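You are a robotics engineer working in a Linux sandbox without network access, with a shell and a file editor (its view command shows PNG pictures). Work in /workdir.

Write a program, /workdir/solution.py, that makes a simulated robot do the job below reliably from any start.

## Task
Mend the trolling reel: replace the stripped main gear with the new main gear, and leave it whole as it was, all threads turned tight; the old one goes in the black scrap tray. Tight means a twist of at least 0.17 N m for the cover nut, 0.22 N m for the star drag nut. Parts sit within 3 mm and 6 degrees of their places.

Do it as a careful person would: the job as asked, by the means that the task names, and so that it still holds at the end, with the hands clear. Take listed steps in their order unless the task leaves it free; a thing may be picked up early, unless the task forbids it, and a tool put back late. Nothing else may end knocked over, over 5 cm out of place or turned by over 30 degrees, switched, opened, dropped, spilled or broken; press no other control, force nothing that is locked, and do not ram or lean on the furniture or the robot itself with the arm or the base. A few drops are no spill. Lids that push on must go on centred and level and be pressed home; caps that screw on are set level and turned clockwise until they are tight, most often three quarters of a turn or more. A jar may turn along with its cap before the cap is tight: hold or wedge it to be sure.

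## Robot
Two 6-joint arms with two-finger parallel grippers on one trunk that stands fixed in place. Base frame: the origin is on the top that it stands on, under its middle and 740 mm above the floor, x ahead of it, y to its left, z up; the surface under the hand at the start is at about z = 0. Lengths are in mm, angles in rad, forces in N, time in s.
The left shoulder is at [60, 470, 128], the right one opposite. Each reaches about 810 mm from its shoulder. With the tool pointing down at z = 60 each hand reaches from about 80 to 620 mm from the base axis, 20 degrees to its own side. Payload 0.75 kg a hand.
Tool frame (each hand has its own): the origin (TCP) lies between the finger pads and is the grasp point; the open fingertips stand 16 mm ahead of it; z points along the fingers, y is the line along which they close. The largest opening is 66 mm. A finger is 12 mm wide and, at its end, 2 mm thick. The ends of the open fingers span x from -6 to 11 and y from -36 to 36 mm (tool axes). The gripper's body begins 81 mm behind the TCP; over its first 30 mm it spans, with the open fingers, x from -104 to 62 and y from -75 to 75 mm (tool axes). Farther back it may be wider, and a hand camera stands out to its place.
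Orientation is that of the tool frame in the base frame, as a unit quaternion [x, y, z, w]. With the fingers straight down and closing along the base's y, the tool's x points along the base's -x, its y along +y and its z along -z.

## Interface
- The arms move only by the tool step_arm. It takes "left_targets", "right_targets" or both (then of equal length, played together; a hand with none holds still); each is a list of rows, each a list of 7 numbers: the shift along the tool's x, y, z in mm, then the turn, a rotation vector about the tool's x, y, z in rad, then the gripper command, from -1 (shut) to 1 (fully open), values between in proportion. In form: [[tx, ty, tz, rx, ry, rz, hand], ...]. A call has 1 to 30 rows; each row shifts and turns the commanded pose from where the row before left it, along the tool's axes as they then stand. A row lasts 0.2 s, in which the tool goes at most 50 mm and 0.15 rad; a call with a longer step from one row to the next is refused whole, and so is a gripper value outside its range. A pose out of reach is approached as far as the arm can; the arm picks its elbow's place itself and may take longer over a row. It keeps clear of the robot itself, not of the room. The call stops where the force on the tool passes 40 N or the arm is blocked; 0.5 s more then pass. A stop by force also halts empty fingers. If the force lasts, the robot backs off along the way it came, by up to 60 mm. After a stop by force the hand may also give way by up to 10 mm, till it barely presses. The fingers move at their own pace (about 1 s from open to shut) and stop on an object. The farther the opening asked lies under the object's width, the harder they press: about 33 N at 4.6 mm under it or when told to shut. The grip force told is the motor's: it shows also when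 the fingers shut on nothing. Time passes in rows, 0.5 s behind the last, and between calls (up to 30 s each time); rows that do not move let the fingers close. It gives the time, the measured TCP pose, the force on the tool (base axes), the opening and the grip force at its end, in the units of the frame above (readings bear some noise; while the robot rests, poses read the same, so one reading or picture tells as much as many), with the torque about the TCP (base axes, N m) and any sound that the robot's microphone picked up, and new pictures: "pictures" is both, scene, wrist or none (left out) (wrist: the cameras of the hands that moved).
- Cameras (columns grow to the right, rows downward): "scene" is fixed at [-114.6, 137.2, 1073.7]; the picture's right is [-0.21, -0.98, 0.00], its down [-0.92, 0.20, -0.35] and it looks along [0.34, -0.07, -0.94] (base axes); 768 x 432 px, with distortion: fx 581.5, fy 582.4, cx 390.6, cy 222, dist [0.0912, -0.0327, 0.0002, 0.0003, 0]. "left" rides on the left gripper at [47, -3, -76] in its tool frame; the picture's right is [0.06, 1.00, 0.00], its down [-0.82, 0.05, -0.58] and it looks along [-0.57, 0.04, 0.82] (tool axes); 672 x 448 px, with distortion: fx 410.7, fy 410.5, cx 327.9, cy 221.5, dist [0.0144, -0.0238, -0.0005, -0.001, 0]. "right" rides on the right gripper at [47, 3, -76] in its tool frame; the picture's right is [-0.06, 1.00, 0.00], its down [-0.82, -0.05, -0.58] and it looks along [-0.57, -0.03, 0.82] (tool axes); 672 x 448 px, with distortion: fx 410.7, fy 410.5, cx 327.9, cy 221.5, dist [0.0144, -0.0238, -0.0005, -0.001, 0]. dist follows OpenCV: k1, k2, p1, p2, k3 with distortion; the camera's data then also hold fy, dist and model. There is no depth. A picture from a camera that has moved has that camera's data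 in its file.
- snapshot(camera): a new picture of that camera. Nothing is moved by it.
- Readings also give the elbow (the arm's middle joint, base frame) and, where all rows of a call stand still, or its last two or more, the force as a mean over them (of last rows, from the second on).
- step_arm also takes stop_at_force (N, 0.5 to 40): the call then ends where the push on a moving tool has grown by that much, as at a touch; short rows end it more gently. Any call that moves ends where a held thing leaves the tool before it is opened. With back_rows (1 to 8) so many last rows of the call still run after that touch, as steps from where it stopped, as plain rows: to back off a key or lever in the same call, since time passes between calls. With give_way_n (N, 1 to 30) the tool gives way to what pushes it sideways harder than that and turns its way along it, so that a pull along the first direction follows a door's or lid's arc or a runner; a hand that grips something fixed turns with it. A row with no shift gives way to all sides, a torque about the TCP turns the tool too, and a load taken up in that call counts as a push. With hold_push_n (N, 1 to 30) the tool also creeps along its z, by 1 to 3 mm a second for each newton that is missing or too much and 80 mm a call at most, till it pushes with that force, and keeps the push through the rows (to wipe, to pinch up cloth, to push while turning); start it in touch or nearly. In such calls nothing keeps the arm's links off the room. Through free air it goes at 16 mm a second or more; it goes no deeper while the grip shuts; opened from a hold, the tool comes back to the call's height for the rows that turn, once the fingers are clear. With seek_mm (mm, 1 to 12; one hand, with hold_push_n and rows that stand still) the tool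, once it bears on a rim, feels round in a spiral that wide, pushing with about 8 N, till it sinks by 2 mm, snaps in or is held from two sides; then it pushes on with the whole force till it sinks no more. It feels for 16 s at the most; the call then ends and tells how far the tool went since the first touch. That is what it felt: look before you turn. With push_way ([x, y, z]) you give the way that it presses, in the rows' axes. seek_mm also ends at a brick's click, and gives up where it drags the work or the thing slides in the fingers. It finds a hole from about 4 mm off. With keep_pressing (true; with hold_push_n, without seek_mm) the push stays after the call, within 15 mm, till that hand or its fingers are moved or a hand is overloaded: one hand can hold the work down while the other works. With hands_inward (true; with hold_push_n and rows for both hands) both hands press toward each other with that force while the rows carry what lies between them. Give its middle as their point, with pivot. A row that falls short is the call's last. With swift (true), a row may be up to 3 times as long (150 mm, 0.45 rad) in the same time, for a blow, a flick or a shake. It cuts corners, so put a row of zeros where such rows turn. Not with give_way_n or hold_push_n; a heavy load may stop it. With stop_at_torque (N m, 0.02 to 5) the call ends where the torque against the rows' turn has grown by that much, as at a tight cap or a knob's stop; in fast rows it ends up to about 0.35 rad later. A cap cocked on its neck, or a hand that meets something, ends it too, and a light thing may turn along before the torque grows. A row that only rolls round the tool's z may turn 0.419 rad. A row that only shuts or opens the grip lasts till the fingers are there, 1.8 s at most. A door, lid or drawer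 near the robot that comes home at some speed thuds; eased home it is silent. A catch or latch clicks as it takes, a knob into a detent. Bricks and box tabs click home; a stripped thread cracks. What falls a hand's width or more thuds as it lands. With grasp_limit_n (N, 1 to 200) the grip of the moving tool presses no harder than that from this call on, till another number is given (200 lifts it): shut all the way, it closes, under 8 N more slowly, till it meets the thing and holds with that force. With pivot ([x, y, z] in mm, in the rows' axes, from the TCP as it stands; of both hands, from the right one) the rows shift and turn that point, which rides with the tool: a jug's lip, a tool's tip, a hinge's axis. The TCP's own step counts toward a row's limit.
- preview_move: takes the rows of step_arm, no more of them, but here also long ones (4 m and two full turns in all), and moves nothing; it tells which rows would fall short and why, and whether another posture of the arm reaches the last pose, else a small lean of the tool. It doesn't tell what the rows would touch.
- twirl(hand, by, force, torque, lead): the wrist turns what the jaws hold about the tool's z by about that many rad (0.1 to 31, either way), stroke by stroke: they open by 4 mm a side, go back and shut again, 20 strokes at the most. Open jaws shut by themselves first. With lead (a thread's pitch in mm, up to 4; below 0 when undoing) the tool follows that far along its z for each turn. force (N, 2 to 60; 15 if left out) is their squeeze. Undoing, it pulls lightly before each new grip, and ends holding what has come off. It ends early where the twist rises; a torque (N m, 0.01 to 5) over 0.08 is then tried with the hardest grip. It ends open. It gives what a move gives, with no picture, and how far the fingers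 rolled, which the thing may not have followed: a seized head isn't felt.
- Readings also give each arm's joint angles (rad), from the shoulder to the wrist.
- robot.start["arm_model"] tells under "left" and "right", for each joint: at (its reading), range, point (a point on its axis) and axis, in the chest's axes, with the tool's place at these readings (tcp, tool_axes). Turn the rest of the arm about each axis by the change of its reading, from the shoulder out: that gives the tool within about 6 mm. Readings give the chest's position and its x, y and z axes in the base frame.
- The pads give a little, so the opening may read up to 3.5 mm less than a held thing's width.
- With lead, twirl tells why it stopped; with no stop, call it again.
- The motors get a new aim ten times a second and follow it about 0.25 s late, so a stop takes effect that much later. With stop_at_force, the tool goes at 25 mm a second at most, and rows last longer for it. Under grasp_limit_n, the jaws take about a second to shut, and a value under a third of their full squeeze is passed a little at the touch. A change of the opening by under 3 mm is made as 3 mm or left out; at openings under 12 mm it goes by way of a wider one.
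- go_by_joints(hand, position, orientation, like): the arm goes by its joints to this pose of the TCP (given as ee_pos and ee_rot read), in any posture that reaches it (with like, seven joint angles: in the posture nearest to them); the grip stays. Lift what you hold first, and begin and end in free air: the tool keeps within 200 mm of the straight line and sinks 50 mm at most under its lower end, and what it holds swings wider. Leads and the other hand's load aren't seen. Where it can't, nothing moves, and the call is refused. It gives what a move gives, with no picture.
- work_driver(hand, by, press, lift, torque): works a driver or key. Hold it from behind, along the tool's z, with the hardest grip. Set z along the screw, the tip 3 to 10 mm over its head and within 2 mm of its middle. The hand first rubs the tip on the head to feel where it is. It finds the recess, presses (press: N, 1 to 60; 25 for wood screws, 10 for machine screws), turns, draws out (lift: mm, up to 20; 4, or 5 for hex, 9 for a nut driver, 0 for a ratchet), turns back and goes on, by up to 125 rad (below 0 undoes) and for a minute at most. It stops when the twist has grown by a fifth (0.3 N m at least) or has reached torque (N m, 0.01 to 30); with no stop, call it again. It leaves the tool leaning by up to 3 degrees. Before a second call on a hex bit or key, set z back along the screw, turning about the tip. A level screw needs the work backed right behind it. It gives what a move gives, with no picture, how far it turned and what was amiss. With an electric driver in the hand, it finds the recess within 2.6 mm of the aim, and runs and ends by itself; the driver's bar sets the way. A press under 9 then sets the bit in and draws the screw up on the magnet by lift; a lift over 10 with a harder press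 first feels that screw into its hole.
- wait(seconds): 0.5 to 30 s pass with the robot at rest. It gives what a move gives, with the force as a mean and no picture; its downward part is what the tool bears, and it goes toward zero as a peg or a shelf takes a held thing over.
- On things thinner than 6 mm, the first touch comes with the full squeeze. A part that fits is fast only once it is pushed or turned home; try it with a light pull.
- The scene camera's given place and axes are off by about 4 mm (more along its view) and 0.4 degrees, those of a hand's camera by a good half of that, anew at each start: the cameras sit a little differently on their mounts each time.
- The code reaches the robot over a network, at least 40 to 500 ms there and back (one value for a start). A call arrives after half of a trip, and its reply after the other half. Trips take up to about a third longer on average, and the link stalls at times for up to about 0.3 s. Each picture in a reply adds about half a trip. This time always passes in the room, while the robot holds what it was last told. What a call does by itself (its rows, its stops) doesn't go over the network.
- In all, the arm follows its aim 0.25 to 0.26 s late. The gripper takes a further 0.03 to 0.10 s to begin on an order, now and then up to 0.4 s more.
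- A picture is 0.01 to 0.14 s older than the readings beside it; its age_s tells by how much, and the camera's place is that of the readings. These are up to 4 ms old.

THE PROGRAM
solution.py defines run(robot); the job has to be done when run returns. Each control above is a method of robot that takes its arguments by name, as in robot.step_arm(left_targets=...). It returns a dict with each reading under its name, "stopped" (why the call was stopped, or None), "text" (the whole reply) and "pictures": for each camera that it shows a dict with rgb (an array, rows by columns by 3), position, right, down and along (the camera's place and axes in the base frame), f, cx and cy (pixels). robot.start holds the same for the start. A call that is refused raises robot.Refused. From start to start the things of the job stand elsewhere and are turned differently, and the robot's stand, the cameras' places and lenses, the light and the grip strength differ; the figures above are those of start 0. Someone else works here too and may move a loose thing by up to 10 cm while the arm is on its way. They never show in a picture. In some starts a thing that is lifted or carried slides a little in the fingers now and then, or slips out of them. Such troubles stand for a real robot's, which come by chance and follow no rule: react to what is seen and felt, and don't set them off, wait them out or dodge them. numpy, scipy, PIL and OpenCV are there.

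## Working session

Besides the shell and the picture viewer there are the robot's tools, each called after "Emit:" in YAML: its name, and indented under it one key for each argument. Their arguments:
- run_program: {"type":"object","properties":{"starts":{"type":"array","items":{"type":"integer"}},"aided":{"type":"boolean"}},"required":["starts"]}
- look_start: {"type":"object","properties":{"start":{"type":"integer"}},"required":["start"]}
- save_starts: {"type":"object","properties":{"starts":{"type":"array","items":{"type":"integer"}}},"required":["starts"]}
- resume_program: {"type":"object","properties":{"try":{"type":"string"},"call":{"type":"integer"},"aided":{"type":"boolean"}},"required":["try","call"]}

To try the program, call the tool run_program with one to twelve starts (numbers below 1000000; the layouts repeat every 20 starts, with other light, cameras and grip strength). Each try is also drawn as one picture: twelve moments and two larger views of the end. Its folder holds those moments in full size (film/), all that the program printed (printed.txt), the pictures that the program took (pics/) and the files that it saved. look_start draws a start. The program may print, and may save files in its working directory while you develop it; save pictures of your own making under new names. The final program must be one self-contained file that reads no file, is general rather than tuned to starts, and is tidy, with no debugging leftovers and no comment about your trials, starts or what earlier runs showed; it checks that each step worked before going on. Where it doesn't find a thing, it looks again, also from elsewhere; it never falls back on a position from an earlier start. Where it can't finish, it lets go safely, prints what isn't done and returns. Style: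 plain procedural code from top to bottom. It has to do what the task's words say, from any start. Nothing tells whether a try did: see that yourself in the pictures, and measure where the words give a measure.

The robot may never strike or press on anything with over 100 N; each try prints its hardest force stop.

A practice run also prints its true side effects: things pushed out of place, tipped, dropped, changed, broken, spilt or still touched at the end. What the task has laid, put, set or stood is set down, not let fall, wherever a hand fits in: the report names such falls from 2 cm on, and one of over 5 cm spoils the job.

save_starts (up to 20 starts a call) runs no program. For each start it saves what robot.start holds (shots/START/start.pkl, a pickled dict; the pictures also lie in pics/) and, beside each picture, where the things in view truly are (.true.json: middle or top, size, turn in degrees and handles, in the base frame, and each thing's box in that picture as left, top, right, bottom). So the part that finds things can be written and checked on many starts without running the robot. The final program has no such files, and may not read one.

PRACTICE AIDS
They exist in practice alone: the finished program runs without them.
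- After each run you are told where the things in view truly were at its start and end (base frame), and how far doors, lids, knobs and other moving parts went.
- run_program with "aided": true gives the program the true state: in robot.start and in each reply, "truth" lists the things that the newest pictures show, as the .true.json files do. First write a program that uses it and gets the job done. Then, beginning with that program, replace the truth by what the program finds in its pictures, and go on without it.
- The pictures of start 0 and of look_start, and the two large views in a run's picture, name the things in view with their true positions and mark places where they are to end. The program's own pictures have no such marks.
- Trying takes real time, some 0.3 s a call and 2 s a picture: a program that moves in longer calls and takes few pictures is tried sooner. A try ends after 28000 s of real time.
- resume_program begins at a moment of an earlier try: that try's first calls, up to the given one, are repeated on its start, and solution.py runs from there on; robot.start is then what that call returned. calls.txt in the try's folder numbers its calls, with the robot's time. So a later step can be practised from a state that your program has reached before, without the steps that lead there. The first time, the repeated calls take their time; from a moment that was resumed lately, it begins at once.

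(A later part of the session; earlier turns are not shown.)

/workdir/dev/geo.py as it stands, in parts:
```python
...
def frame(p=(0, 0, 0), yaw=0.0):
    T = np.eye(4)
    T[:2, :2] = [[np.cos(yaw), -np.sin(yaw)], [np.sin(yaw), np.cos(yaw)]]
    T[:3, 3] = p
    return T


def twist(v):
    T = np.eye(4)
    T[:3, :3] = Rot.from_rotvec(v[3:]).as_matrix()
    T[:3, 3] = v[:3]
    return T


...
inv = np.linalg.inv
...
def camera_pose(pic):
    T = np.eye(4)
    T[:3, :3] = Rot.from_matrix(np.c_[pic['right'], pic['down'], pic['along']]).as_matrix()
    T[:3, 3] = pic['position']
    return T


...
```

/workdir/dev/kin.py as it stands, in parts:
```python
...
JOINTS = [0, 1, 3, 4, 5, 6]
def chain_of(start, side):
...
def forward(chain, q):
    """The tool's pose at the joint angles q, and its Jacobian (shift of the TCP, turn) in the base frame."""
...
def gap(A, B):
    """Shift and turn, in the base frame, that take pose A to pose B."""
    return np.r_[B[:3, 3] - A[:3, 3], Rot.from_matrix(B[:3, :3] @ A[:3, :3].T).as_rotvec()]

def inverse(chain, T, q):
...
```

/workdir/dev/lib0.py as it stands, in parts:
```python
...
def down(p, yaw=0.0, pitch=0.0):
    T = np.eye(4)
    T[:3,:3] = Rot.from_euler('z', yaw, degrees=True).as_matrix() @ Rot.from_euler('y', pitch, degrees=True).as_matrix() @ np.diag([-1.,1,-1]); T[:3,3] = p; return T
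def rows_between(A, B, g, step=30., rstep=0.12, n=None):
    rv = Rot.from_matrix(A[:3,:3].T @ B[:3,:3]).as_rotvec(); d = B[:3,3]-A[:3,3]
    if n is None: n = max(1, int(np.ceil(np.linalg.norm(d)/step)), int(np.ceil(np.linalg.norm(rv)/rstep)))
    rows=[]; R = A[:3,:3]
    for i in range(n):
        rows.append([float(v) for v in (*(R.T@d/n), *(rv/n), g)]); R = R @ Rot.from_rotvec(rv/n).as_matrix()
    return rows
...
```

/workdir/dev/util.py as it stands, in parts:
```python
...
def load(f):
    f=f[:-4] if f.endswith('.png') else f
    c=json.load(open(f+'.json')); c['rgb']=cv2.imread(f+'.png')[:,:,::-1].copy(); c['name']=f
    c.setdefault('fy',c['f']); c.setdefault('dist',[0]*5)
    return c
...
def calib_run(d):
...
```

View /workdir/v/a.png

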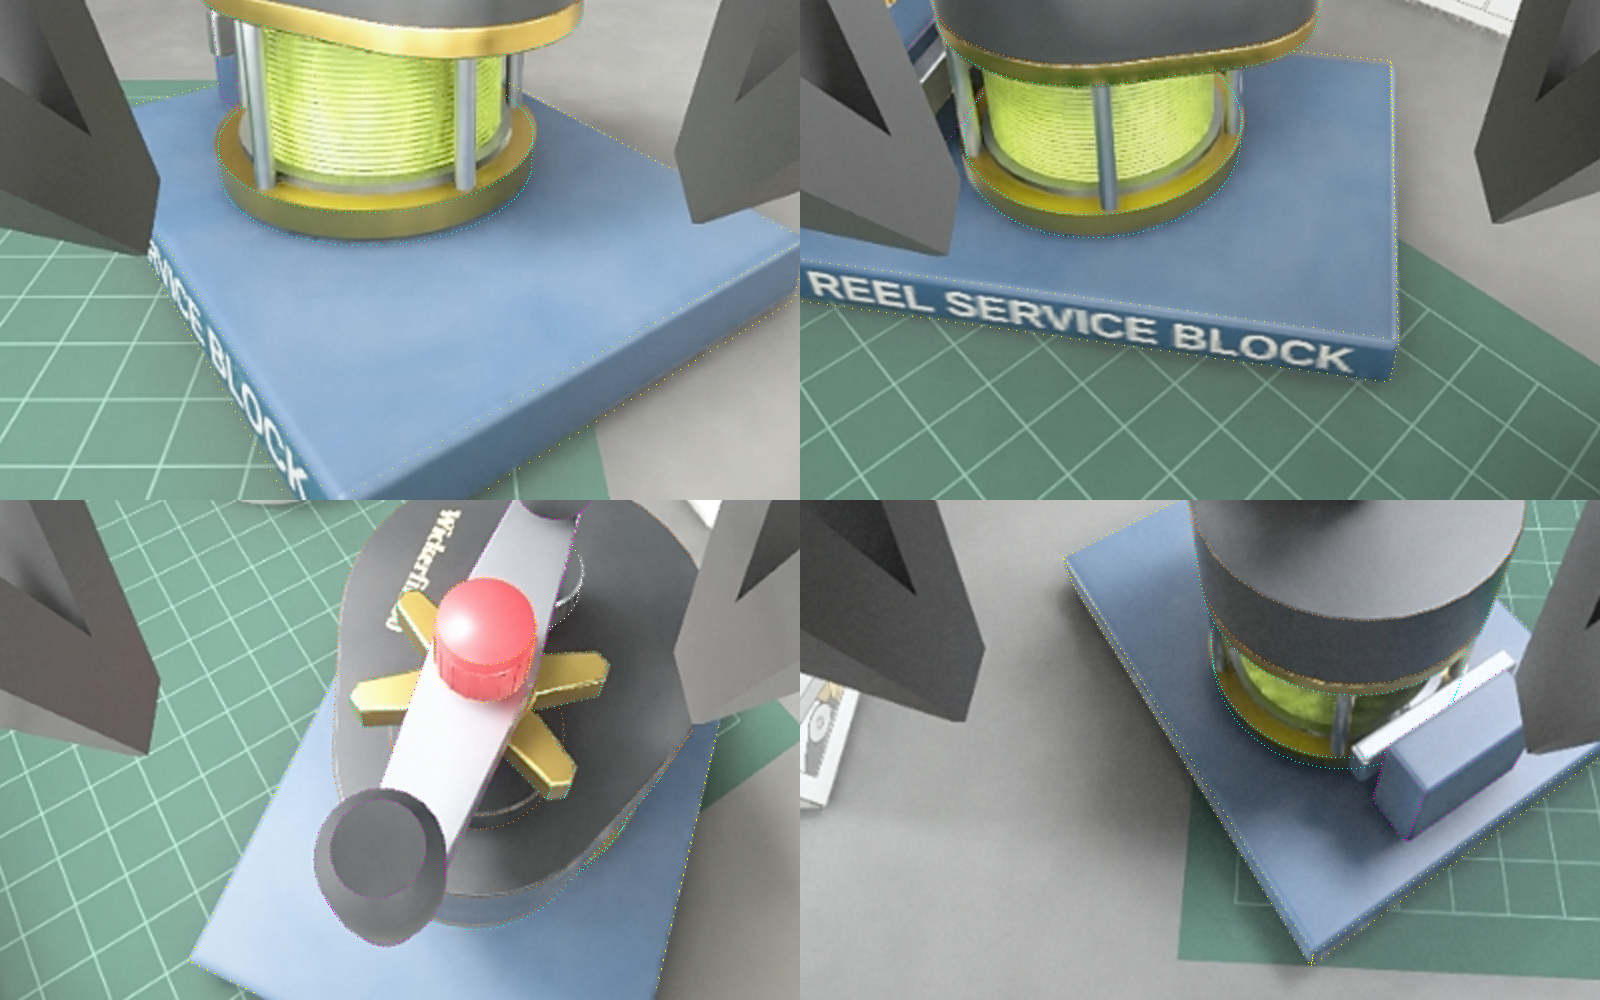

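```bash
cd /workdir/dev; cat > t8.py <<'EOF'
from bundle import *
from kin import *
from scipy.optimize import least_squares
HE=pickle.load(open('handeye.pkl','rb')); P,poses=pickle.load(open('poses2.pkl','rb'))
for st in (0,5,9,14):
    log,cs=calib_run(f'../runs/004_start{st}')
    t=[t for t in log[0]['truth'] if t['name']=='trolling reel'][0]; R0=np.r_[t['centre'][:2],np.radians(t['yaw'])]
    ch=chain_of(log[0],'right'); X,Xi=HE[st,'right']
    idx=[i for i in range(23)]
    read=[camera_pose(cs[i])@inv(X) for i in idx]
    qs=[inverse(ch,T,cs[i]['q']) for i,T in zip(idx,read)]
    obs=[inv(poses[st,i])@Xi for i in idx]
    Js=[forward(ch,q)[1] for q in qs]
    def res(x,mode):
        R=frame((R0[0]+x[0],R0[1]+x[1],0),R0[2]+x[2]); out=[]
        for q,o,J in zip(qs,obs,Js):
            dq=x[3:9].copy()
            if mode>1: dq+=x[15:21]*(-J[2])/400
            T=forward(ch,q+dq)[0]@twist(x[9:15])
            if mode>2: T=twist(x[21:27])@T
            out.append(gap(T,R@o)*[1,1,1,57.3*3,57.3*3,57.3*3])
        return np.r_[np.ravel(out),x[:2]/2,x[2]*57.3/1,x[3:9]*5,x[9:12]*.1,x[12:15]*57.3*1,x[15:21]*10,x[21:24]*.1,x[24:27]*30]
    for mode in (1,2,3):
        s=least_squares(res,np.zeros(27),args=(mode,),x_scale='jac'); r=s.fun[:6*len(idx)].reshape(-1,6)/[1,1,1,3,3,3]
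        x=s.x; print(st,mode,'rms',r.std(0),'max',np.abs(r).max(0)); print('   reel',x[:2],np.degrees(x[2]).round(2),'dq',np.degrees(x[3:9]),'tool',x[9:12],np.degrees(x[12:15]),'sag',np.degrees(x[15:21]),'base',x[21:24],np.degrees(x[24:27]))
EOF
python3 t8.py
```

```text
0 1 rms [0.73 0.31 0.45 0.14 0.13 0.24] max [2.38 0.68 0.96 0.33 0.25 0.67]
   reel [ 0.34 -0.11] 0.76 dq [ 0.95  0.72 -0.72 -2.25  0.37 -1.02] tool [ 1.68 -0.31 -2.2 ] [ 0.12 -0.2  -0.01] sag [0. 0. 0. 0. 0. 0.] base [0. 0. 0.] [0. 0. 0.]
0 2 rms [0.67 0.4  0.37 0.12 0.09 0.17] max [2.01 0.89 0.87 0.25 0.23 0.5 ]
   reel [ 0.31 -0.19] 0.73 dq [ 0.95  0.95 -0.92 -2.22  0.58 -0.99] tool [ 1.59 -0.29 -1.4 ] [ 0.15 -0.27 -0.01] sag [ 0.   -0.2   0.02  3.65  0.95 -0.  ] base [0. 0. 0.] [0. 0. 0.]
0 3 rms [0.59 0.4  0.43 0.1  0.08 0.16] max [1.45 1.   0.99 0.17 0.18 0.49]
   reel [ 0.05 -0.08] 0.16 dq [ 0.57  0.83 -1.02 -2.03  0.73 -1.09] tool [ 1.6  -0.31 -2.3 ] [ 0.09 -0.27 -0.01] sag [ 0.   -0.14  0.01  3.31  1.41 -0.  ] base [-1.34  2.01 -2.89] [-0.11 -0.22 -0.31]
5 1 rms [0.24 0.43 0.24 0.09 0.09 0.08] max [0.6  0.87 0.56 0.25 0.21 0.17]
   reel [-0.85 -0.73] -1.17 dq [-0.6   0.04  0.64 -0.72  1.1  -1.04] tool [ 1.12  0.11 -3.67] [-0.06 -0.31 -0.01] sag [0. 0. 0. 0. 0. 0.] base [0. 0. 0.] [0. 0. 0.]
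5 2 rms [0.22 0.44 0.2  0.08 0.09 0.09] max [0.6  0.85 0.42 0.18 0.22 0.17]
   reel [-0.81 -0.59] -1.17 dq [-0.61  0.2   0.59 -0.72  1.16 -1.04] tool [ 1.1   0.12 -3.43] [-0.05 -0.33 -0.01] sag [-0.   -0.16 -0.05  0.58  0.4   0.  ] base [0. 0. 0.] [0. 0. 0.]
5 3 rms [0.21 0.42 0.19 0.06 0.08 0.08] max [0.56 0.63 0.49 0.11 0.19 0.17]
   reel [-0.11  0.07] -0.22 dq [-0.4   0.15  0.48 -0.58  1.19 -1.09] tool [ 1.12  0.14 -3.16] [-0.09 -0.33 -0.01] sag [-0.   -0.12  0.09  0.52  0.82  0.  ] base [ 2.66 -1.87 -0.5 ] [-0.05 -0.17  0.7 ]
9 1 rms [0.41 0.32 0.27 0.08 0.09 0.1 ] max [1.16 0.63 0.68 0.18 0.29 0.29]
   reel [0.28 1.21] 0.13 dq [-0.28 -0.22  0.13  1.72 -0.89 -1.14] tool [ 1.87  0.05 -3.09] [-0.16 -0.22 -0.01] sag [0. 0. 0. 0. 0. 0.] base [0. 0. 0.] [0. 0. 0.]
9 2 rms [0.4  0.31 0.25 0.06 0.09 0.11] max [1.17 0.63 0.65 0.12 0.28 0.36]
   reel [0.29 1.26] 0.13 dq [-0.29 -0.26 -0.26  1.73 -0.8  -1.14] tool [ 1.85  0.04 -2.65] [-0.14 -0.23 -0.01] sag [-0.    0.05  0.38  0.69  0.54 -0.  ] base [0. 0. 0.] [0. 0. 0.]
9 3 rms [0.33 0.32 0.17 0.06 0.09 0.09] max [1.05 0.67 0.48 0.12 0.23 0.24]
   reel [0.02 0.04] 0.02 dq [-0.14  0.06 -0.57  1.58 -1.03 -1.1 ] tool [ 1.74  0.05 -0.62] [-0.11 -0.23 -0.01] sag [ 0.    0.    0.95  1.17 -0.13 -0.  ] base [-0.47 -1.12  5.16] [ 0.2   0.14 -0.19]
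14 1 rms [0.5  0.35 0.27 0.11 0.11 0.11] max [1.18 0.96 0.87 0.29 0.33 0.38]
   reel [-0.16 -0.73] 0.23 dq [ 0.59  0.21  0.24 -1.86  0.1  -1.56] tool [ 1.14 -0.12 -3.52] [-0.09 -0.15 -0.01] sag [0. 0. 0. 0. 0. 0.] base [0. 0. 0.] [0. 0. 0.]
14 2 rms [0.5  0.32 0.25 0.09 0.11 0.12] max [1.19 0.75 0.59 0.21 0.33 0.45]
   reel [-0.09 -0.56] 0.24 dq [ 0.59  0.22 -0.35 -1.85  0.2  -1.57] tool [ 1.11 -0.13 -3.04] [-0.09 -0.15 -0.01] sag [ 0.    0.02  0.6   0.58  0.7  -0.01] base [0. 0. 0.] [0. 0. 0.]
14 3 rms [0.36 0.31 0.26 0.08 0.1  0.12] max [0.88 0.62 0.52 0.19 0.24 0.48]
   reel [ 0.01 -0.03] 0.03 dq [ 0.31  0.24 -0.31 -1.66  0.08 -1.63] tool [ 1.11 -0.12 -1.62] [-0.15 -0.17 -0.01] sag [ 0.    0.03  0.74  0.94  0.84 -0.02] base [-0.16  0.81  1.22] [-0.07 -0.25 -0.01]
```

```bash
cd /workdir/dev; grep -c reach ../runs/004_*/printed.txt; cat > t9.py <<'EOF'
from bundle import *
from kin import *
import matplotlib
EOF
python3 t9.py 2>&1 | tail -1; cat > t9.py <<'EOF'
from bundle import *
from kin import *
np.set_printoptions(precision=1)
for st in (0,5,9,14):
    log=pickle.load(open(f'../runs/004_start{st}/log.pkl','rb'))
    for side in ('right','left'):
        ch=chain_of(log[0],side); E=[];Tq=[];D=[];prev=None;G=[]
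        for r in log[1:]:
            if r['h']!=side: continue
            q=np.array(r[side+'_joint angles'])[JOINTS]; qc=inverse(ch,r['cmd'],q); T,J=forward(ch,q)
            tau=J.T@np.r_[np.array(r[side+'_wrist_force'])/1000,r[side+'_wrist_torque']]
            E.append(qc-q); Tq.append(tau); D.append(q-prev if prev is not None else q*0); prev=q; G.append(J[2])
        E,Tq,D=map(np.array,(E,Tq,D))
        print(st,side)
        for j in range(6):
            a=np.polyfit(E[:,j],Tq[:,j],1); up=E[D[:,j]>.03,j]*1000; dn=E[D[:,j]<-.03,j]*1000
            if side=='right' or j in(1,2): print('  j',j,'K %.1f off %.2f res %.2f'%(a[0],a[1],np.std(Tq[:,j]-np.polyval(a,E[:,j]))),'up',np.percentile(up,[10,50,90]) if len(up) else '','down',np.percentile(dn,[10,50,90]) if len(dn) else '','tau',np.percentile(Tq[:,j],[5,95]).round(2).tolist())
EOF
python3 t9.py
```

```text
../runs/004_start0/printed.txt:0
../runs/004_start14/printed.txt:0
../runs/004_start5/printed.txt:0
../runs/004_start9/printed.txt:0
ModuleNotFoundError: No module named 'matplotlib'
0 right
  j 0 K 4.0 off -0.03 res 0.18 up [-3.4  1.3  6.2] down [-11.4  -3.9  -0.2] tau [-0.32, 0.27]
  j 1 K 19.5 off 0.23 res 0.44 up [-2.8  3.6  8.7] down [-21.5 -12.4  -4.8] tau [-0.39, 0.97]
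  j 2 K -144.9 off -0.01 res 1.10 up [0.1 5.  9.6] down [-16.  -12.    0.8] tau [-2.35, 2.29]
  j 3 K -2.2 off -0.01 res 0.11 up [ 4.4  9.8 13.4] down [3.  4.8 6.1] tau [-0.17, 0.14]
  j 4 K 57.9 off -0.03 res 0.96 up [-2.5  7.  12. ] down [-7.2 -4.   2. ] tau [-1.74, 1.59]
  j 5 K -0.7 off -0.01 res 0.03 up [-5.7 -0.6  4.3] down [-12.4  -6.8  -3.9] tau [-0.06, 0.03]
0 left
  j 1 K -55.5 off -0.18 res 0.42 up [-8.1 -0.5  0.6] down [-21.4 -16.1 -10.8] tau [-0.66, 0.83]
  j 2 K -135.4 off 0.47 res 1.29 up [-5.8  1.5  6. ] down [-7.1 -3.5  1. ] tau [-1.65, 2.29]
5 right
  j 0 K 1.6 off -0.00 res 0.17 up [-4.5 -0.1  7.5] down [-13.6  -9.5  -3.9] tau [-0.26, 0.32]
  j 1 K 16.2 off 0.31 res 0.42 up [-7.1 -1.7  5.9] down [-19.5 -16.2  -6.8] tau [-0.42, 0.94]
  j 2 K -146.7 off -0.56 res 1.08 up [-3.7  2.6  7.1] down [-21.7 -13.9 -11. ] tau [-2.22, 2.4]
  j 3 K 10.2 off -0.12 res 0.12 up [15.8 17.1 25.2] down [ 5.3  8.7 12.9] tau [-0.18, 0.23]
  j 4 K 27.5 off 0.17 res 0.86 up [1.1 4.4 6.4] down [-10.   -2.5   2.9] tau [-1.4, 1.26]
  j 5 K -0.4 off -0.01 res 0.02 up [-6.4 -1.7  1.7] down [-15.1 -10.1  -6.6] tau [-0.04, 0.03]
5 left
  j 1 K -47.2 off -0.15 res 0.51 up [-5.1  2.1  5.1] down [-15.6 -12.7  -9.7] tau [-0.63, 0.97]
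  j 2 K -116.9 off -0.47 res 0.98 up [-4.6  2.7  4.9] down [-19.8 -16.2  -7.5] tau [-1.49, 2.26]
9 right
  j 0 K 3.5 off 0.01 res 0.21 up [-6.9 -1.9  5.4] down [-5.7 -0.4  4.4] tau [-0.36, 0.41]
  j 1 K 12.8 off 0.16 res 0.44 up [-4.5  5.3 12.3] down [-24.7  -9.   -1.4] tau [-0.5, 0.87]
  j 2 K -78.5 off -0.15 res 1.46 up [-7.3  0.1  9.4] down [-18.4 -10.8   1.7] tau [-2.54, 2.2]
  j 3 K -1.5 off 0.01 res 0.11 up [ 6.2 10.8 13.9] down [5.1 6.9 7.7] tau [-0.17, 0.17]
  j 4 K 32.6 off -0.00 res 1.02 up [3.2 7.2 9.1] down [-8.7 -1.8  5.7] tau [-1.79, 1.72]
  j 5 K 0.3 off 0.00 res 0.03 up [-5.9 -1.3  3.8] down [-10.2  -4.6   2.9] tau [-0.04, 0.04]
9 left
  j 1 K -63.5 off -0.07 res 0.26 up [-3.3  4.2  5.8] down [-13.6  -4.2   3.8] tau [-0.57, 0.7]
  j 2 K -119.4 off -0.13 res 0.77 up [-1.2 -0.2  1.6] down [-14.3 -13.6  -7. ] tau [-0.74, 1.89]
14 right
  j 0 K 4.6 off -0.06 res 0.17 up [-2.5 -0.5  2.9] down [-6.3 -2.4  1.1] tau [-0.37, 0.26]
  j 1 K -0.1 off 0.15 res 0.41 up [0.5 3.5 8.1] down [-19.4 -12.9  -6.6] tau [-0.45, 0.82]
  j 2 K -209.0 off -0.04 res 1.18 up [-1.8  2.8  8.7] down [-13.5  -8.3  -2.3] tau [-2.37, 2.46]
  j 3 K -3.3 off -0.00 res 0.10 up [ 3.9  9.3 10.3] down [3.1 4.2 4.5] tau [-0.18, 0.13]
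  j 4 K 7.4 off 0.10 res 0.97 up [-0.6  3.5  7.6] down [-8.  -1.7  1.6] tau [-1.61, 1.5]
  j 5 K -1.7 off -0.01 res 0.03 up [-7.2  0.   6.3] down [-7.6 -5.8  0.2] tau [-0.06, 0.05]
14 left
  j 1 K -68.4 off -0.06 res 0.67 up [-3.5  2.6  5.1] down [-12.5 -10.8  -9.2] tau [-1.13, 0.94]
  j 2 K -145.6 off -0.19 res 1.02 up [0.1 3.6 4.6] down [-15.8 -11.5  -9.4] tau [-1.83, 2.51]
```

```bash
cd /workdir/dev; sed -e "s/read=\[camera_pose(cs\[i\])@inv(X) for i in idx\]/read=[cs[i]['tool'] for i in idx]/; s/for mode in (1,2,3)/for mode in (3,)/" t8.py > t8b.py; python3 t8b.py | grep rms; sed -e "s/qs=\[inverse.*/qs=[cs[i]['q'] for i in idx]/; s/for mode in (1,2,3)/for mode in (3,)/" t8.py > t8b.py; python3 t8b.py | grep rms
cd ..; cat > dev/e4.py <<'EOF'
def run(robot):
    r = robot.start; h='right'; ch=chain_of(r,h)
    print(robot.preview_move(right_targets=[[0,0,10,0,0,0,1]]))
    C=down((200,-50,250),80)
    r=robot.go_by_joints(hand=h,position=C[:3,3].tolist(),orientation=Rot.from_matrix(C[:3,:3]).as_quat().tolist(),like=r['right_joint angles'])
    print(r['text'])
    log=[]
    qc=inverse(ch,C,np.array(r[h+'_joint angles'])[JOINTS])
    def to(qs):
        nonlocal C,qc,r
        rows=[]
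        for q in qs:
            B=forward(ch,q)[0]; rows+=rows_between(C,B,1,n=1); C=B
        r=robot.step_arm(right_targets=rows); qc=qs[-1]
        log.append((qc.copy(),np.array(r[h+'_joint angles'])[JOINTS],r[h+'_wrist_force'],r[h+'_wrist_torque'],r['clock']))
    q0=qc.copy()
    for j in range(6):
        d=np.zeros(6); d[j]=0.003
        for s,n in ((1,10),(-1,16),(1,14)):
            for i in range(n): to([qc+s*d])
        to([q0])
    pickle.dump((q0,log),open('log.pkl','wb'))
EOF
(cat dev/lib0.py dev/geo.py; grep -v '^from geo' dev/kin.py; cat dev/e4.py) > solution.py
```

```text
0 3 rms [0.56 0.42 0.39 0.1  0.09 0.15] max [1.33 0.95 0.74 0.18 0.19 0.45]
5 3 rms [0.21 0.38 0.23 0.08 0.09 0.09] max [0.49 0.63 0.58 0.16 0.19 0.17]
9 3 rms [0.32 0.32 0.18 0.07 0.09 0.09] max [0.82 0.76 0.48 0.15 0.19 0.21]
14 3 rms [0.37 0.3  0.26 0.09 0.1  0.13] max [0.8  0.51 0.58 0.22 0.22 0.47]
0 3 rms [0.57 0.42 0.5  0.11 0.1  0.15] max [1.33 0.88 1.09 0.21 0.21 0.45]
5 3 rms [0.24 0.45 0.29 0.07 0.07 0.08] max [0.49 0.71 0.71 0.16 0.17 0.18]
9 3 rms [0.38 0.36 0.33 0.08 0.1  0.11] max [0.8  0.83 0.84 0.18 0.19 0.3 ]
14 3 rms [0.36 0.38 0.32 0.1  0.09 0.13] max [0.88 0.85 0.73 0.19 0.18 0.46]
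```

Emit:
run_program:
  starts: [0,7]
  aided: true

```text
start 0: the program ran to its end; ended at 245 s after 248 calls; force stops 0; side effects: none; picture: runs/005_start0/film.png
truly, at the start (base frame, mm): trolling reel middle [218.0, -14.0, 96.0], turned -55.0 degrees; new main gear middle [213.0, 205.0, 13.0], turned -97.0 degrees; side cover middle [219.0, -16.0, 117.0], turned -55.0 degrees; reel crank middle [236.0, -38.0, 187.0], turned -55.0 degrees; cover nut middle [213.0, -6.0, 142.0], turned -55.0 degrees; star drag nut middle [236.0, -38.0, 164.0], turned -55.0 degrees; crank cap middle [236.0, -38.0, 189.0], turned -55.0 degrees; black scrap tray top [200.0, -279.0, 4.0], turned -89.0 degrees; gear change leaflet middle [523.0, -143.0, 133.0], turned -87.0 degrees; black scrap tray middle [200.0, -279.0, 15.0], turned -89.0 degrees; decoy motor middle [530.0, 340.0, 27.0], turned 102.0 degrees; white spares tray middle [213.0, 205.0, 8.0], turned -97.0 degrees
truly, at the end (base frame, mm): trolling reel middle [218.0, -14.0, 96.0], turned -55.0 degrees; new main gear middle [213.0, 205.0, 13.0], turned -97.0 degrees; side cover middle [219.0, -16.0, 117.0], turned -55.0 degrees; spacer sleeve middle [236.0, -38.0, 150.0], turned -55.0 degrees; reel crank middle [236.0, -38.0, 187.0], turned -55.0 degrees; cover nut middle [213.0, -6.0, 142.0], turned -55.0 degrees; star drag nut middle [236.0, -38.0, 164.0], turned -55.0 degrees; crank cap middle [236.0, -38.0, 189.0], turned -55.0 degrees; black scrap tray top [200.0, -279.0, 4.0], turned -89.0 degrees; black scrap tray middle [200.0, -279.0, 15.0], turned -89.0 degrees; white spares tray middle [213.0, 205.0, 8.0], turned -97.0 degrees; gear change leaflet middle [523.0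, -143.0, 133.0], turned -87.0 degrees; decoy motor middle [530.0, 340.0, 27.0], turned 102.0 degrees
{'stopped': None, 'text': 'every row is in reach', 'every row is in reach': '', 'truth': [{'name': 'trolling reel', 'centre': [218.0, -14.0, 96.0], 'size': [200.0, 150.0, 191.0], 'yaw': -55.0, 'tilt': 0, 'foot_top_z': [0.0, 191.0]}, {'name': 'new main gear', 'centre': [213.0, 205.0, 13.0], 'size': [56.0, 56.0, 18.0], 'yaw': -97.0, 'tilt': 0, 'foot_top_z': [4.0, 22.0]}, {'name': 'side cover', 'centre': [219.0, -16.0, 117.0], 'size': [128.0, 104.0, 50.0], 'yaw': -55.0, 'tilt': 0, 'foot_top_z': [92.0, 142.0]}, {'name': 'reel crank', 'centre': [236.0, -38.0, 187.0], 'size': [112.0, 22.0, 35.0], 'yaw': -55.0, 'tilt': 0, 'foot_top_z': [170.0, 205.0]}, {'name': 'cover nut', 'centre': [213.0, -6.0, 142.0], 'size': [24.0, 24.0, 25.0], 'yaw': -55.0, 'tilt': 0, 'foot_top_z': [130.0, 155.0]}, {'name': 'star drag nut', 'centre': [236.0, -38.0, 164.0], 'size': [56.0, 49.0, 12.0], 'yaw': -55.0, 'tilt': 0, 'foot_top_z': [158.0, 170.0]}, {'name': 'crank cap', 'centre': [236.0, -38.0, 189.0], 'size': [19.0, 19.0, 18.0], 'yaw': -55.0, 'tilt': 0, 'foot_top_z': [180.0, 198.0]}, {'name': 'black scrap tray', 'top': [200.0, -279.0, 4.0], 'size': [132.0, 132.0], 'yaw': -89.0}, {'name': 'gear change leaflet', 'centre': [523.0, -143.0, 133.0], 'size': [420.0, 193.0, 265.0], 'yaw': -87.0, 'tilt': 0, 'foot_top_z': [0.0, 265.0]}, {'name': 'black scrap tray', 'centre': [200.0, -279.0, 15.0], 'size': [140.0, 140.0, 30.0], 'yaw': -89.0, 'tilt': 0, 'foot_top_z': [0.0, 30.0]}, {'name': 'decoy motor', 'centre': [530.0, 340.0, 27.0], 'size': [26.0, 26.0, 54.0], 'yaw': 102.0, 'tilt': 0, 'foot_top_z': [0.0, 54.0]}, {'name': 'white spares tray', 'centre': [213.0, 205.0, 8.0], 'size': [130.0, 130.0, 16.0], 'yaw':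 -97.0, 'tilt': 0, 'foot_top_z': [0.0, 16.0]}], 'pictures': {}}
clock: 1.9
left_ee_pos: [300.4, 469.9, 325.2]
left_ee_rot: [0.0, 1.0, 0.0, -0.005]
left_wrist_force: [-1.3, -0.1, -1.3]
left_wrist_torque: [0.02, -0.19, 0.01]
left_grip_width: 65.9
left_finger_force: 0.1
left_joint angles: [0.002, -0.335, 0.0, 1.587, 0.0, 1.901, 0.0]
left_elbow: [18.2, 469.9, 431.1]
right_ee_pos: [199.6, -52.3, 244.1]
right_ee_rot: [-0.64, 0.768, -0.006, -0.009]
right_wrist_force: [-1.6, -5.9, -1.0]
right_wrist_torque: [-0.17, 0.0, -0.03]
right_grip_width: 65.9
right_finger_force: 0.0
right_joint angles: [1.248, 0.311, 0.0, 1.098, 0.0, 1.754, -0.141]
right_elbow: [106.9, -329.0, 395.0]
chest position: [0.2, 0.1, 128.0]
chest axes: [[1.0, 0.0, 0.0], [0.0, 1.0, 0.0], [0.0, 0.0, 1.0]]

start 7: the program ran to its end; ended at 228 s after 248 calls; force stops 0; side effects: none; picture: runs/005_start7/film.png
truly, at the start (base frame, mm): trolling reel middle [174.0, 7.0, 96.0], turned -75.0 degrees; new main gear middle [141.0, 279.0, 13.0], turned -59.0 degrees; side cover middle [175.0, 5.0, 117.0], turned -75.0 degrees; spacer sleeve middle [182.0, -22.0, 150.0], turned -75.0 degrees; reel crank middle [182.0, -22.0, 187.0], turned -75.0 degrees; cover nut middle [171.0, 17.0, 142.0], turned -75.0 degrees; star drag nut middle [182.0, -22.0, 164.0], turned -75.0 degrees; crank cap middle [182.0, -22.0, 189.0], turned -75.0 degrees; black scrap tray top [143.0, -233.0, 4.0], turned -89.0 degrees; gear change leaflet middle [468.0, -102.0, 133.0], turned -93.0 degrees; black scrap tray middle [143.0, -233.0, 15.0], turned -89.0 degrees; decoy motor middle [480.0, 390.0, 27.0], turned 102.0 degrees; white spares tray middle [141.0, 279.0, 8.0], turned -59.0 degrees
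truly, at the end (base frame, mm): trolling reel middle [174.0, 7.0, 96.0], turned -75.0 degrees; new main gear middle [141.0, 279.0, 13.0], turned -59.0 degrees; side cover middle [175.0, 5.0, 117.0], turned -75.0 degrees; spacer sleeve middle [182.0, -22.0, 150.0], turned -75.0 degrees; reel crank middle [182.0, -22.0, 187.0], turned -75.0 degrees; cover nut middle [171.0, 17.0, 142.0], turned -75.0 degrees; star drag nut middle [182.0, -22.0, 164.0], turned -75.0 degrees; crank cap middle [182.0, -22.0, 189.0], turned -75.0 degrees; black scrap tray top [143.0, -233.0, 4.0], turned -89.0 degrees; black scrap tray middle [143.0, -233.0, 15.0], turned -89.0 degrees; gear change leaflet middle [468.0, -102.0, 133.0], turned -93.0 degrees; decoy motor middle [480.0, 390.0, 27.0], turned 102.0 degrees; white spares tray middle [141.0, 279.0, 8.0], turned -59.0 degrees
: [174.0, 7.0, 96.0], 'size': [200.0, 150.0, 191.0], 'yaw': -75.0, 'tilt': 0, 'foot_top_z': [0.0, 191.0]}, {'name': 'new main gear', 'centre': [141.0, 279.0, 13.0], 'size': [56.0, 56.0, 18.0], 'yaw': -59.0, 'tilt': 0, 'foot_top_z': [4.0, 22.0]}, {'name': 'side cover', 'centre': [175.0, 5.0, 117.0], 'size': [128.0, 104.0, 50.0], 'yaw': -75.0, 'tilt': 0, 'foot_top_z': [92.0, 142.0]}, {'name': 'spacer sleeve', 'centre': [182.0, -22.0, 150.0], 'size': [18.0, 18.0, 16.0], 'yaw': -75.0, 'tilt': 0, 'foot_top_z': [142.0, 158.0]}, {'name': 'reel crank', 'centre': [182.0, -22.0, 187.0], 'size': [112.0, 22.0, 35.0], 'yaw': -75.0, 'tilt': 0, 'foot_top_z': [170.0, 205.0]}, {'name': 'cover nut', 'centre': [171.0, 17.0, 142.0], 'size': [24.0, 24.0, 25.0], 'yaw': -75.0, 'tilt': 0, 'foot_top_z': [130.0, 155.0]}, {'name': 'star drag nut', 'centre': [182.0, -22.0, 164.0], 'size': [56.0, 49.0, 12.0], 'yaw': -75.0, 'tilt': 0, 'foot_top_z':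 [158.0, 170.0]}, {'name': 'crank cap', 'centre': [182.0, -22.0, 189.0], 'size': [19.0, 19.0, 18.0], 'yaw': -75.0, 'tilt': 0, 'foot_top_z': [180.0, 198.0]}, {'name': 'black scrap tray', 'top': [143.0, -233.0, 4.0], 'size': [132.0, 132.0], 'yaw': -89.0}, {'name': 'gear change leaflet', 'centre': [468.0, -102.0, 133.0], 'size': [420.0, 193.0, 265.0], 'yaw': -93.0, 'tilt': 0, 'foot_top_z': [0.0, 265.0]}, {'name': 'black scrap tray', 'centre': [143.0, -233.0, 15.0], 'size': [140.0, 140.0, 30.0], 'yaw': -89.0, 'tilt': 0, 'foot_top_z': [0.0, 30.0]}, {'name': 'decoy motor', 'centre': [480.0, 390.0, 27.0], 'size': [26.0, 26.0, 54.0], 'yaw': 102.0, 'tilt': 0, 'foot_top_z': [0.0, 54.0]}, {'name': 'white spares tray', 'centre': [141.0, 279.0, 8.0], 'size': [130.0, 130.0, 16.0], 'yaw': -59.0, 'tilt': 0, 'foot_top_z': [0.0, 16.0]}], 'pictures': {}}
clock: 1.8
left_ee_pos: [300.3, 470.5, 324.7]
left_ee_rot: [0.0, 1.0, -0.001, -0.006]
left_wrist_force: [-0.3, 0.3, 0.0]
left_wrist_torque: [0.03, 0.02, -0.02]
left_grip_width: 66.0
left_finger_force: 0.0
left_joint angles: [-0.003, -0.333, 0.0, 1.588, 0.002, 1.901, -0.003]
left_elbow: [18.1, 470.0, 431.0]
right_ee_pos: [198.8, -51.2, 245.3]
right_ee_rot: [-0.641, 0.767, -0.005, -0.008]
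right_wrist_force: [-1.5, -2.4, 0.5]
right_wrist_torque: [-0.16, 0.09, -0.02]
right_grip_width: 66.0
right_finger_force: 0.0
right_joint angles: [1.251, 0.314, 0.0, 1.089, -0.002, 1.759, -0.141]
right_elbow: [107.2, -328.0, 395.1]
chest position: [-0.0, 0.0, 127.9]
chest axes: [[1.0, 0.0, 0.0], [0.0, 1.0, 0.0], [0.0, 0.0, 1.0]]
```

```bash
cd /workdir; python3 -c "
import pickle,numpy as np,glob
np.set_printoptions(precision=0,suppress=True,linewidth=250)
for d in sorted(glob.glob('runs/005*')):
    q0,log=pickle.load(open(d+'/log.pkl','rb'))
    for j in range(6):
        L=log[41*j:41*j+40]
        print(j,'lag ',' '.join('%3.0f'%(1000*(l[0][j]-l[1][j])) for l in L))
        print(j,'q   ',' '.join('%3.0f'%(1000*(l[1][j]-q0[j])) for l in L))
"
```

```text
0 lag    4   7   7   4   6   5   6   6   5   5   2  -1  -4  -2  -3  -1  -2  -3  -5  -2  -2  -3  -3  -4  -2  -3   0   3   6   7   7   6   6   5   8   6   7   9   8   8
0 q     -1  -1   2   8   9  13  15  18  22  25  25  25  25  20  18  13  11   9   8   2  -1  -3  -6  -8 -13 -15 -15 -15 -15 -13 -10  -6  -3   1   1   6   8   9  13  16
1 lag   -9  -6  -7  -6  -6  -5  -5  -6  -5  -5 -10 -15 -18 -21 -22 -25 -28 -31 -34 -35 -35 -34 -37 -35 -34 -29 -26 -21 -18 -15 -12  -9  -6  -5  -5 -11  -8  -7  -7  -8
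1 q     12  12  16  18  21  23  26  30  32  35  37  39  39  39  37  37  37  37  37  35  32  28  28  23  19  11  11   9   9   9   9   9   9  11  14  23  23  25  28  32
2 lag   -0   3  -1   2   1   2   5   1   4   4  -1  -2  -0  -3  -4  -5  -8  -8  -6  -7  -5  -1  -2  -1  -1   1   1   2   2   1   4   4   5  -1  -5  -2   1   2   4   5
2 q      3   3  10  10  14  16  16  23  23  26  28  26  21  21  19  17  17  14   9   7   2  -5  -7 -11 -14 -19 -16 -14 -11  -7  -7  -4  -2   7  14  14  14  16  17  19
3 lag   -0   3   6  -0   3   6  -0   1   4  -1  -4  -4  -7 -10  -6  -4  -7  -4  -4  -7  -5  -4  -7  -5  -8  -9  -6  -3  -0   3   6  -2   1   4  -1   2   5  -1   2   5
3 q      3   3   3  12  12  12  21  23  23  31  31  28  28  28  21  16  16  10   7   7   2  -2  -2  -7  -7  -9  -9  -9  -9  -9  -9   2   2   2  10  10  10  19  19  19
4 lag   -3  -0   3  -4  -1   2   5  -2  -1   2  -1  -4  -9 -12  -3  -6  -9 -12 -15  -6  -7  -3  -6  -7 -10 -11  -8  -5  -1   2   5  -0  -1   2   5  -4  -1   2   3  -6
4 q      6   6   6  16  16  16  16  26  28  28  28  28  30  30  18  18  18  18  18   6   4  -3  -3  -5  -5  -7  -7  -7  -8  -8  -8   0   4   4   4  16  16  16  18  30
5 lag    2   5   2   5   3   6   6   9   8  11   6   3   0  -3  -6  -2  -5  -2  -5  -8  -6  -2  -5  -1  -4  -7  -4  -1   2   5   4   7  10  10  11  11   8   3   6   3
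5 q      1   1   7   7  12  12  15  15  19  19  21  21  21  21  21  14  14   8   8   8   3  -4  -4 -11 -11 -11 -11 -11 -11 -11  -7  -7  -7  -4  -2   1   7  15  15  21
0 lag    1   2   3   3   4   3   3   1   2   3  -0  -3  -4  -4  -3  -3  -4  -3  -3  -2  -4  -3  -4  -4  -3  -3  -0   3   4   2   3   5   4   4   3   4   4   3   3   2
0 q      2   4   6   9  11  15  18  23  25  27  27  27  25  22  18  15  13   9   6   2   1  -3  -5  -8 -12 -15 -15 -15 -13  -8  -6  -5  -1   2   6   8  11  15  18  22
1 lag   -7  -7  -4  -6  -7  -4  -4 -10  -7  -9 -12 -15 -18 -21 -24 -27 -30 -30 -33 -32 -34 -28 -31 -32 -32 -29 -25 -22 -19 -16 -13 -10  -7  -7  -4  -3  -5  -9  -6 -12
1 q     10  13  13  18  22  22  25  34  34  39  39  39  39  39  39  39  39  36  36  32  31  22  22  20  17  11  10  10  10  10  10  10  10  13  13  15  20  27  27  36
2 lag   -1   2   2  -2  -4  -1   2   5   2  -2  -5  -2  -5  -8  -4  -6  -9  -6  -9 -11 -14  -6  -9 -10  -6  -9  -6  -3  -0   3   4   5  -4  -6  -3  -0   1  -0   3   3
2 q      4   4   7  14  19  19  19  19  25  32  32  26  26  26  19  18  18  12  12  11  11   0   0  -2  -9  -9  -9  -9  -9  -9  -7  -5   7  12  12  12  14  18  18  21
3 lag    3   6   9  -2   1   4   7   3   1   4   1  -2  -3  -6  -1  -4  -7 -10  -2  -5  -8  -3  -6  -9  -3  -6  -3  -0  -2   1   4   2   5   3   6   3   1   4   2   3
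3 q      0   0   0  14  14  14  14  21  26  26  26  26  24  24  16  16  16  16   5   5   5  -3  -3  -3 -12 -12 -12 -12  -7  -7  -7  -2  -2   3   3   9  14  14  19  21
4 lag    2   5   1   4   7   1   4   7  -2  -6  -7  -8  -4  -6  -5  -8  -4  -7 -10 -13  -4  -7  -7 -10 -11  -2   1   4  -0   3  -1   2   5  -0   3   6  -0   3   6   9
4 q      1   1   8   8   8  17  17  17  29  36  34  32  25  24  20  20  13  13  13  13   1   1  -2  -2  -4 -16 -16 -16  -9  -9  -2  -2  -2   6   6   6  15  15  15  15
5 lag    5  -1   2   5   1   4   4   7   8   4   1  -2   2  -1  -4  -0  -3  -6  -4  -7  -3  -6  -0  -3  -6  -2   1   4  -0   3   6  -0   3  -1   2   5   1   3   6   3
5 q     -2   7   7   7  14  14  17  17  19  26  26  26  19  19  19  12  12  12   7   7   0   0  -9  -9  -9 -16 -16 -16  -9  -9  -9   0   0   7   7   7  14  15  15  21
```

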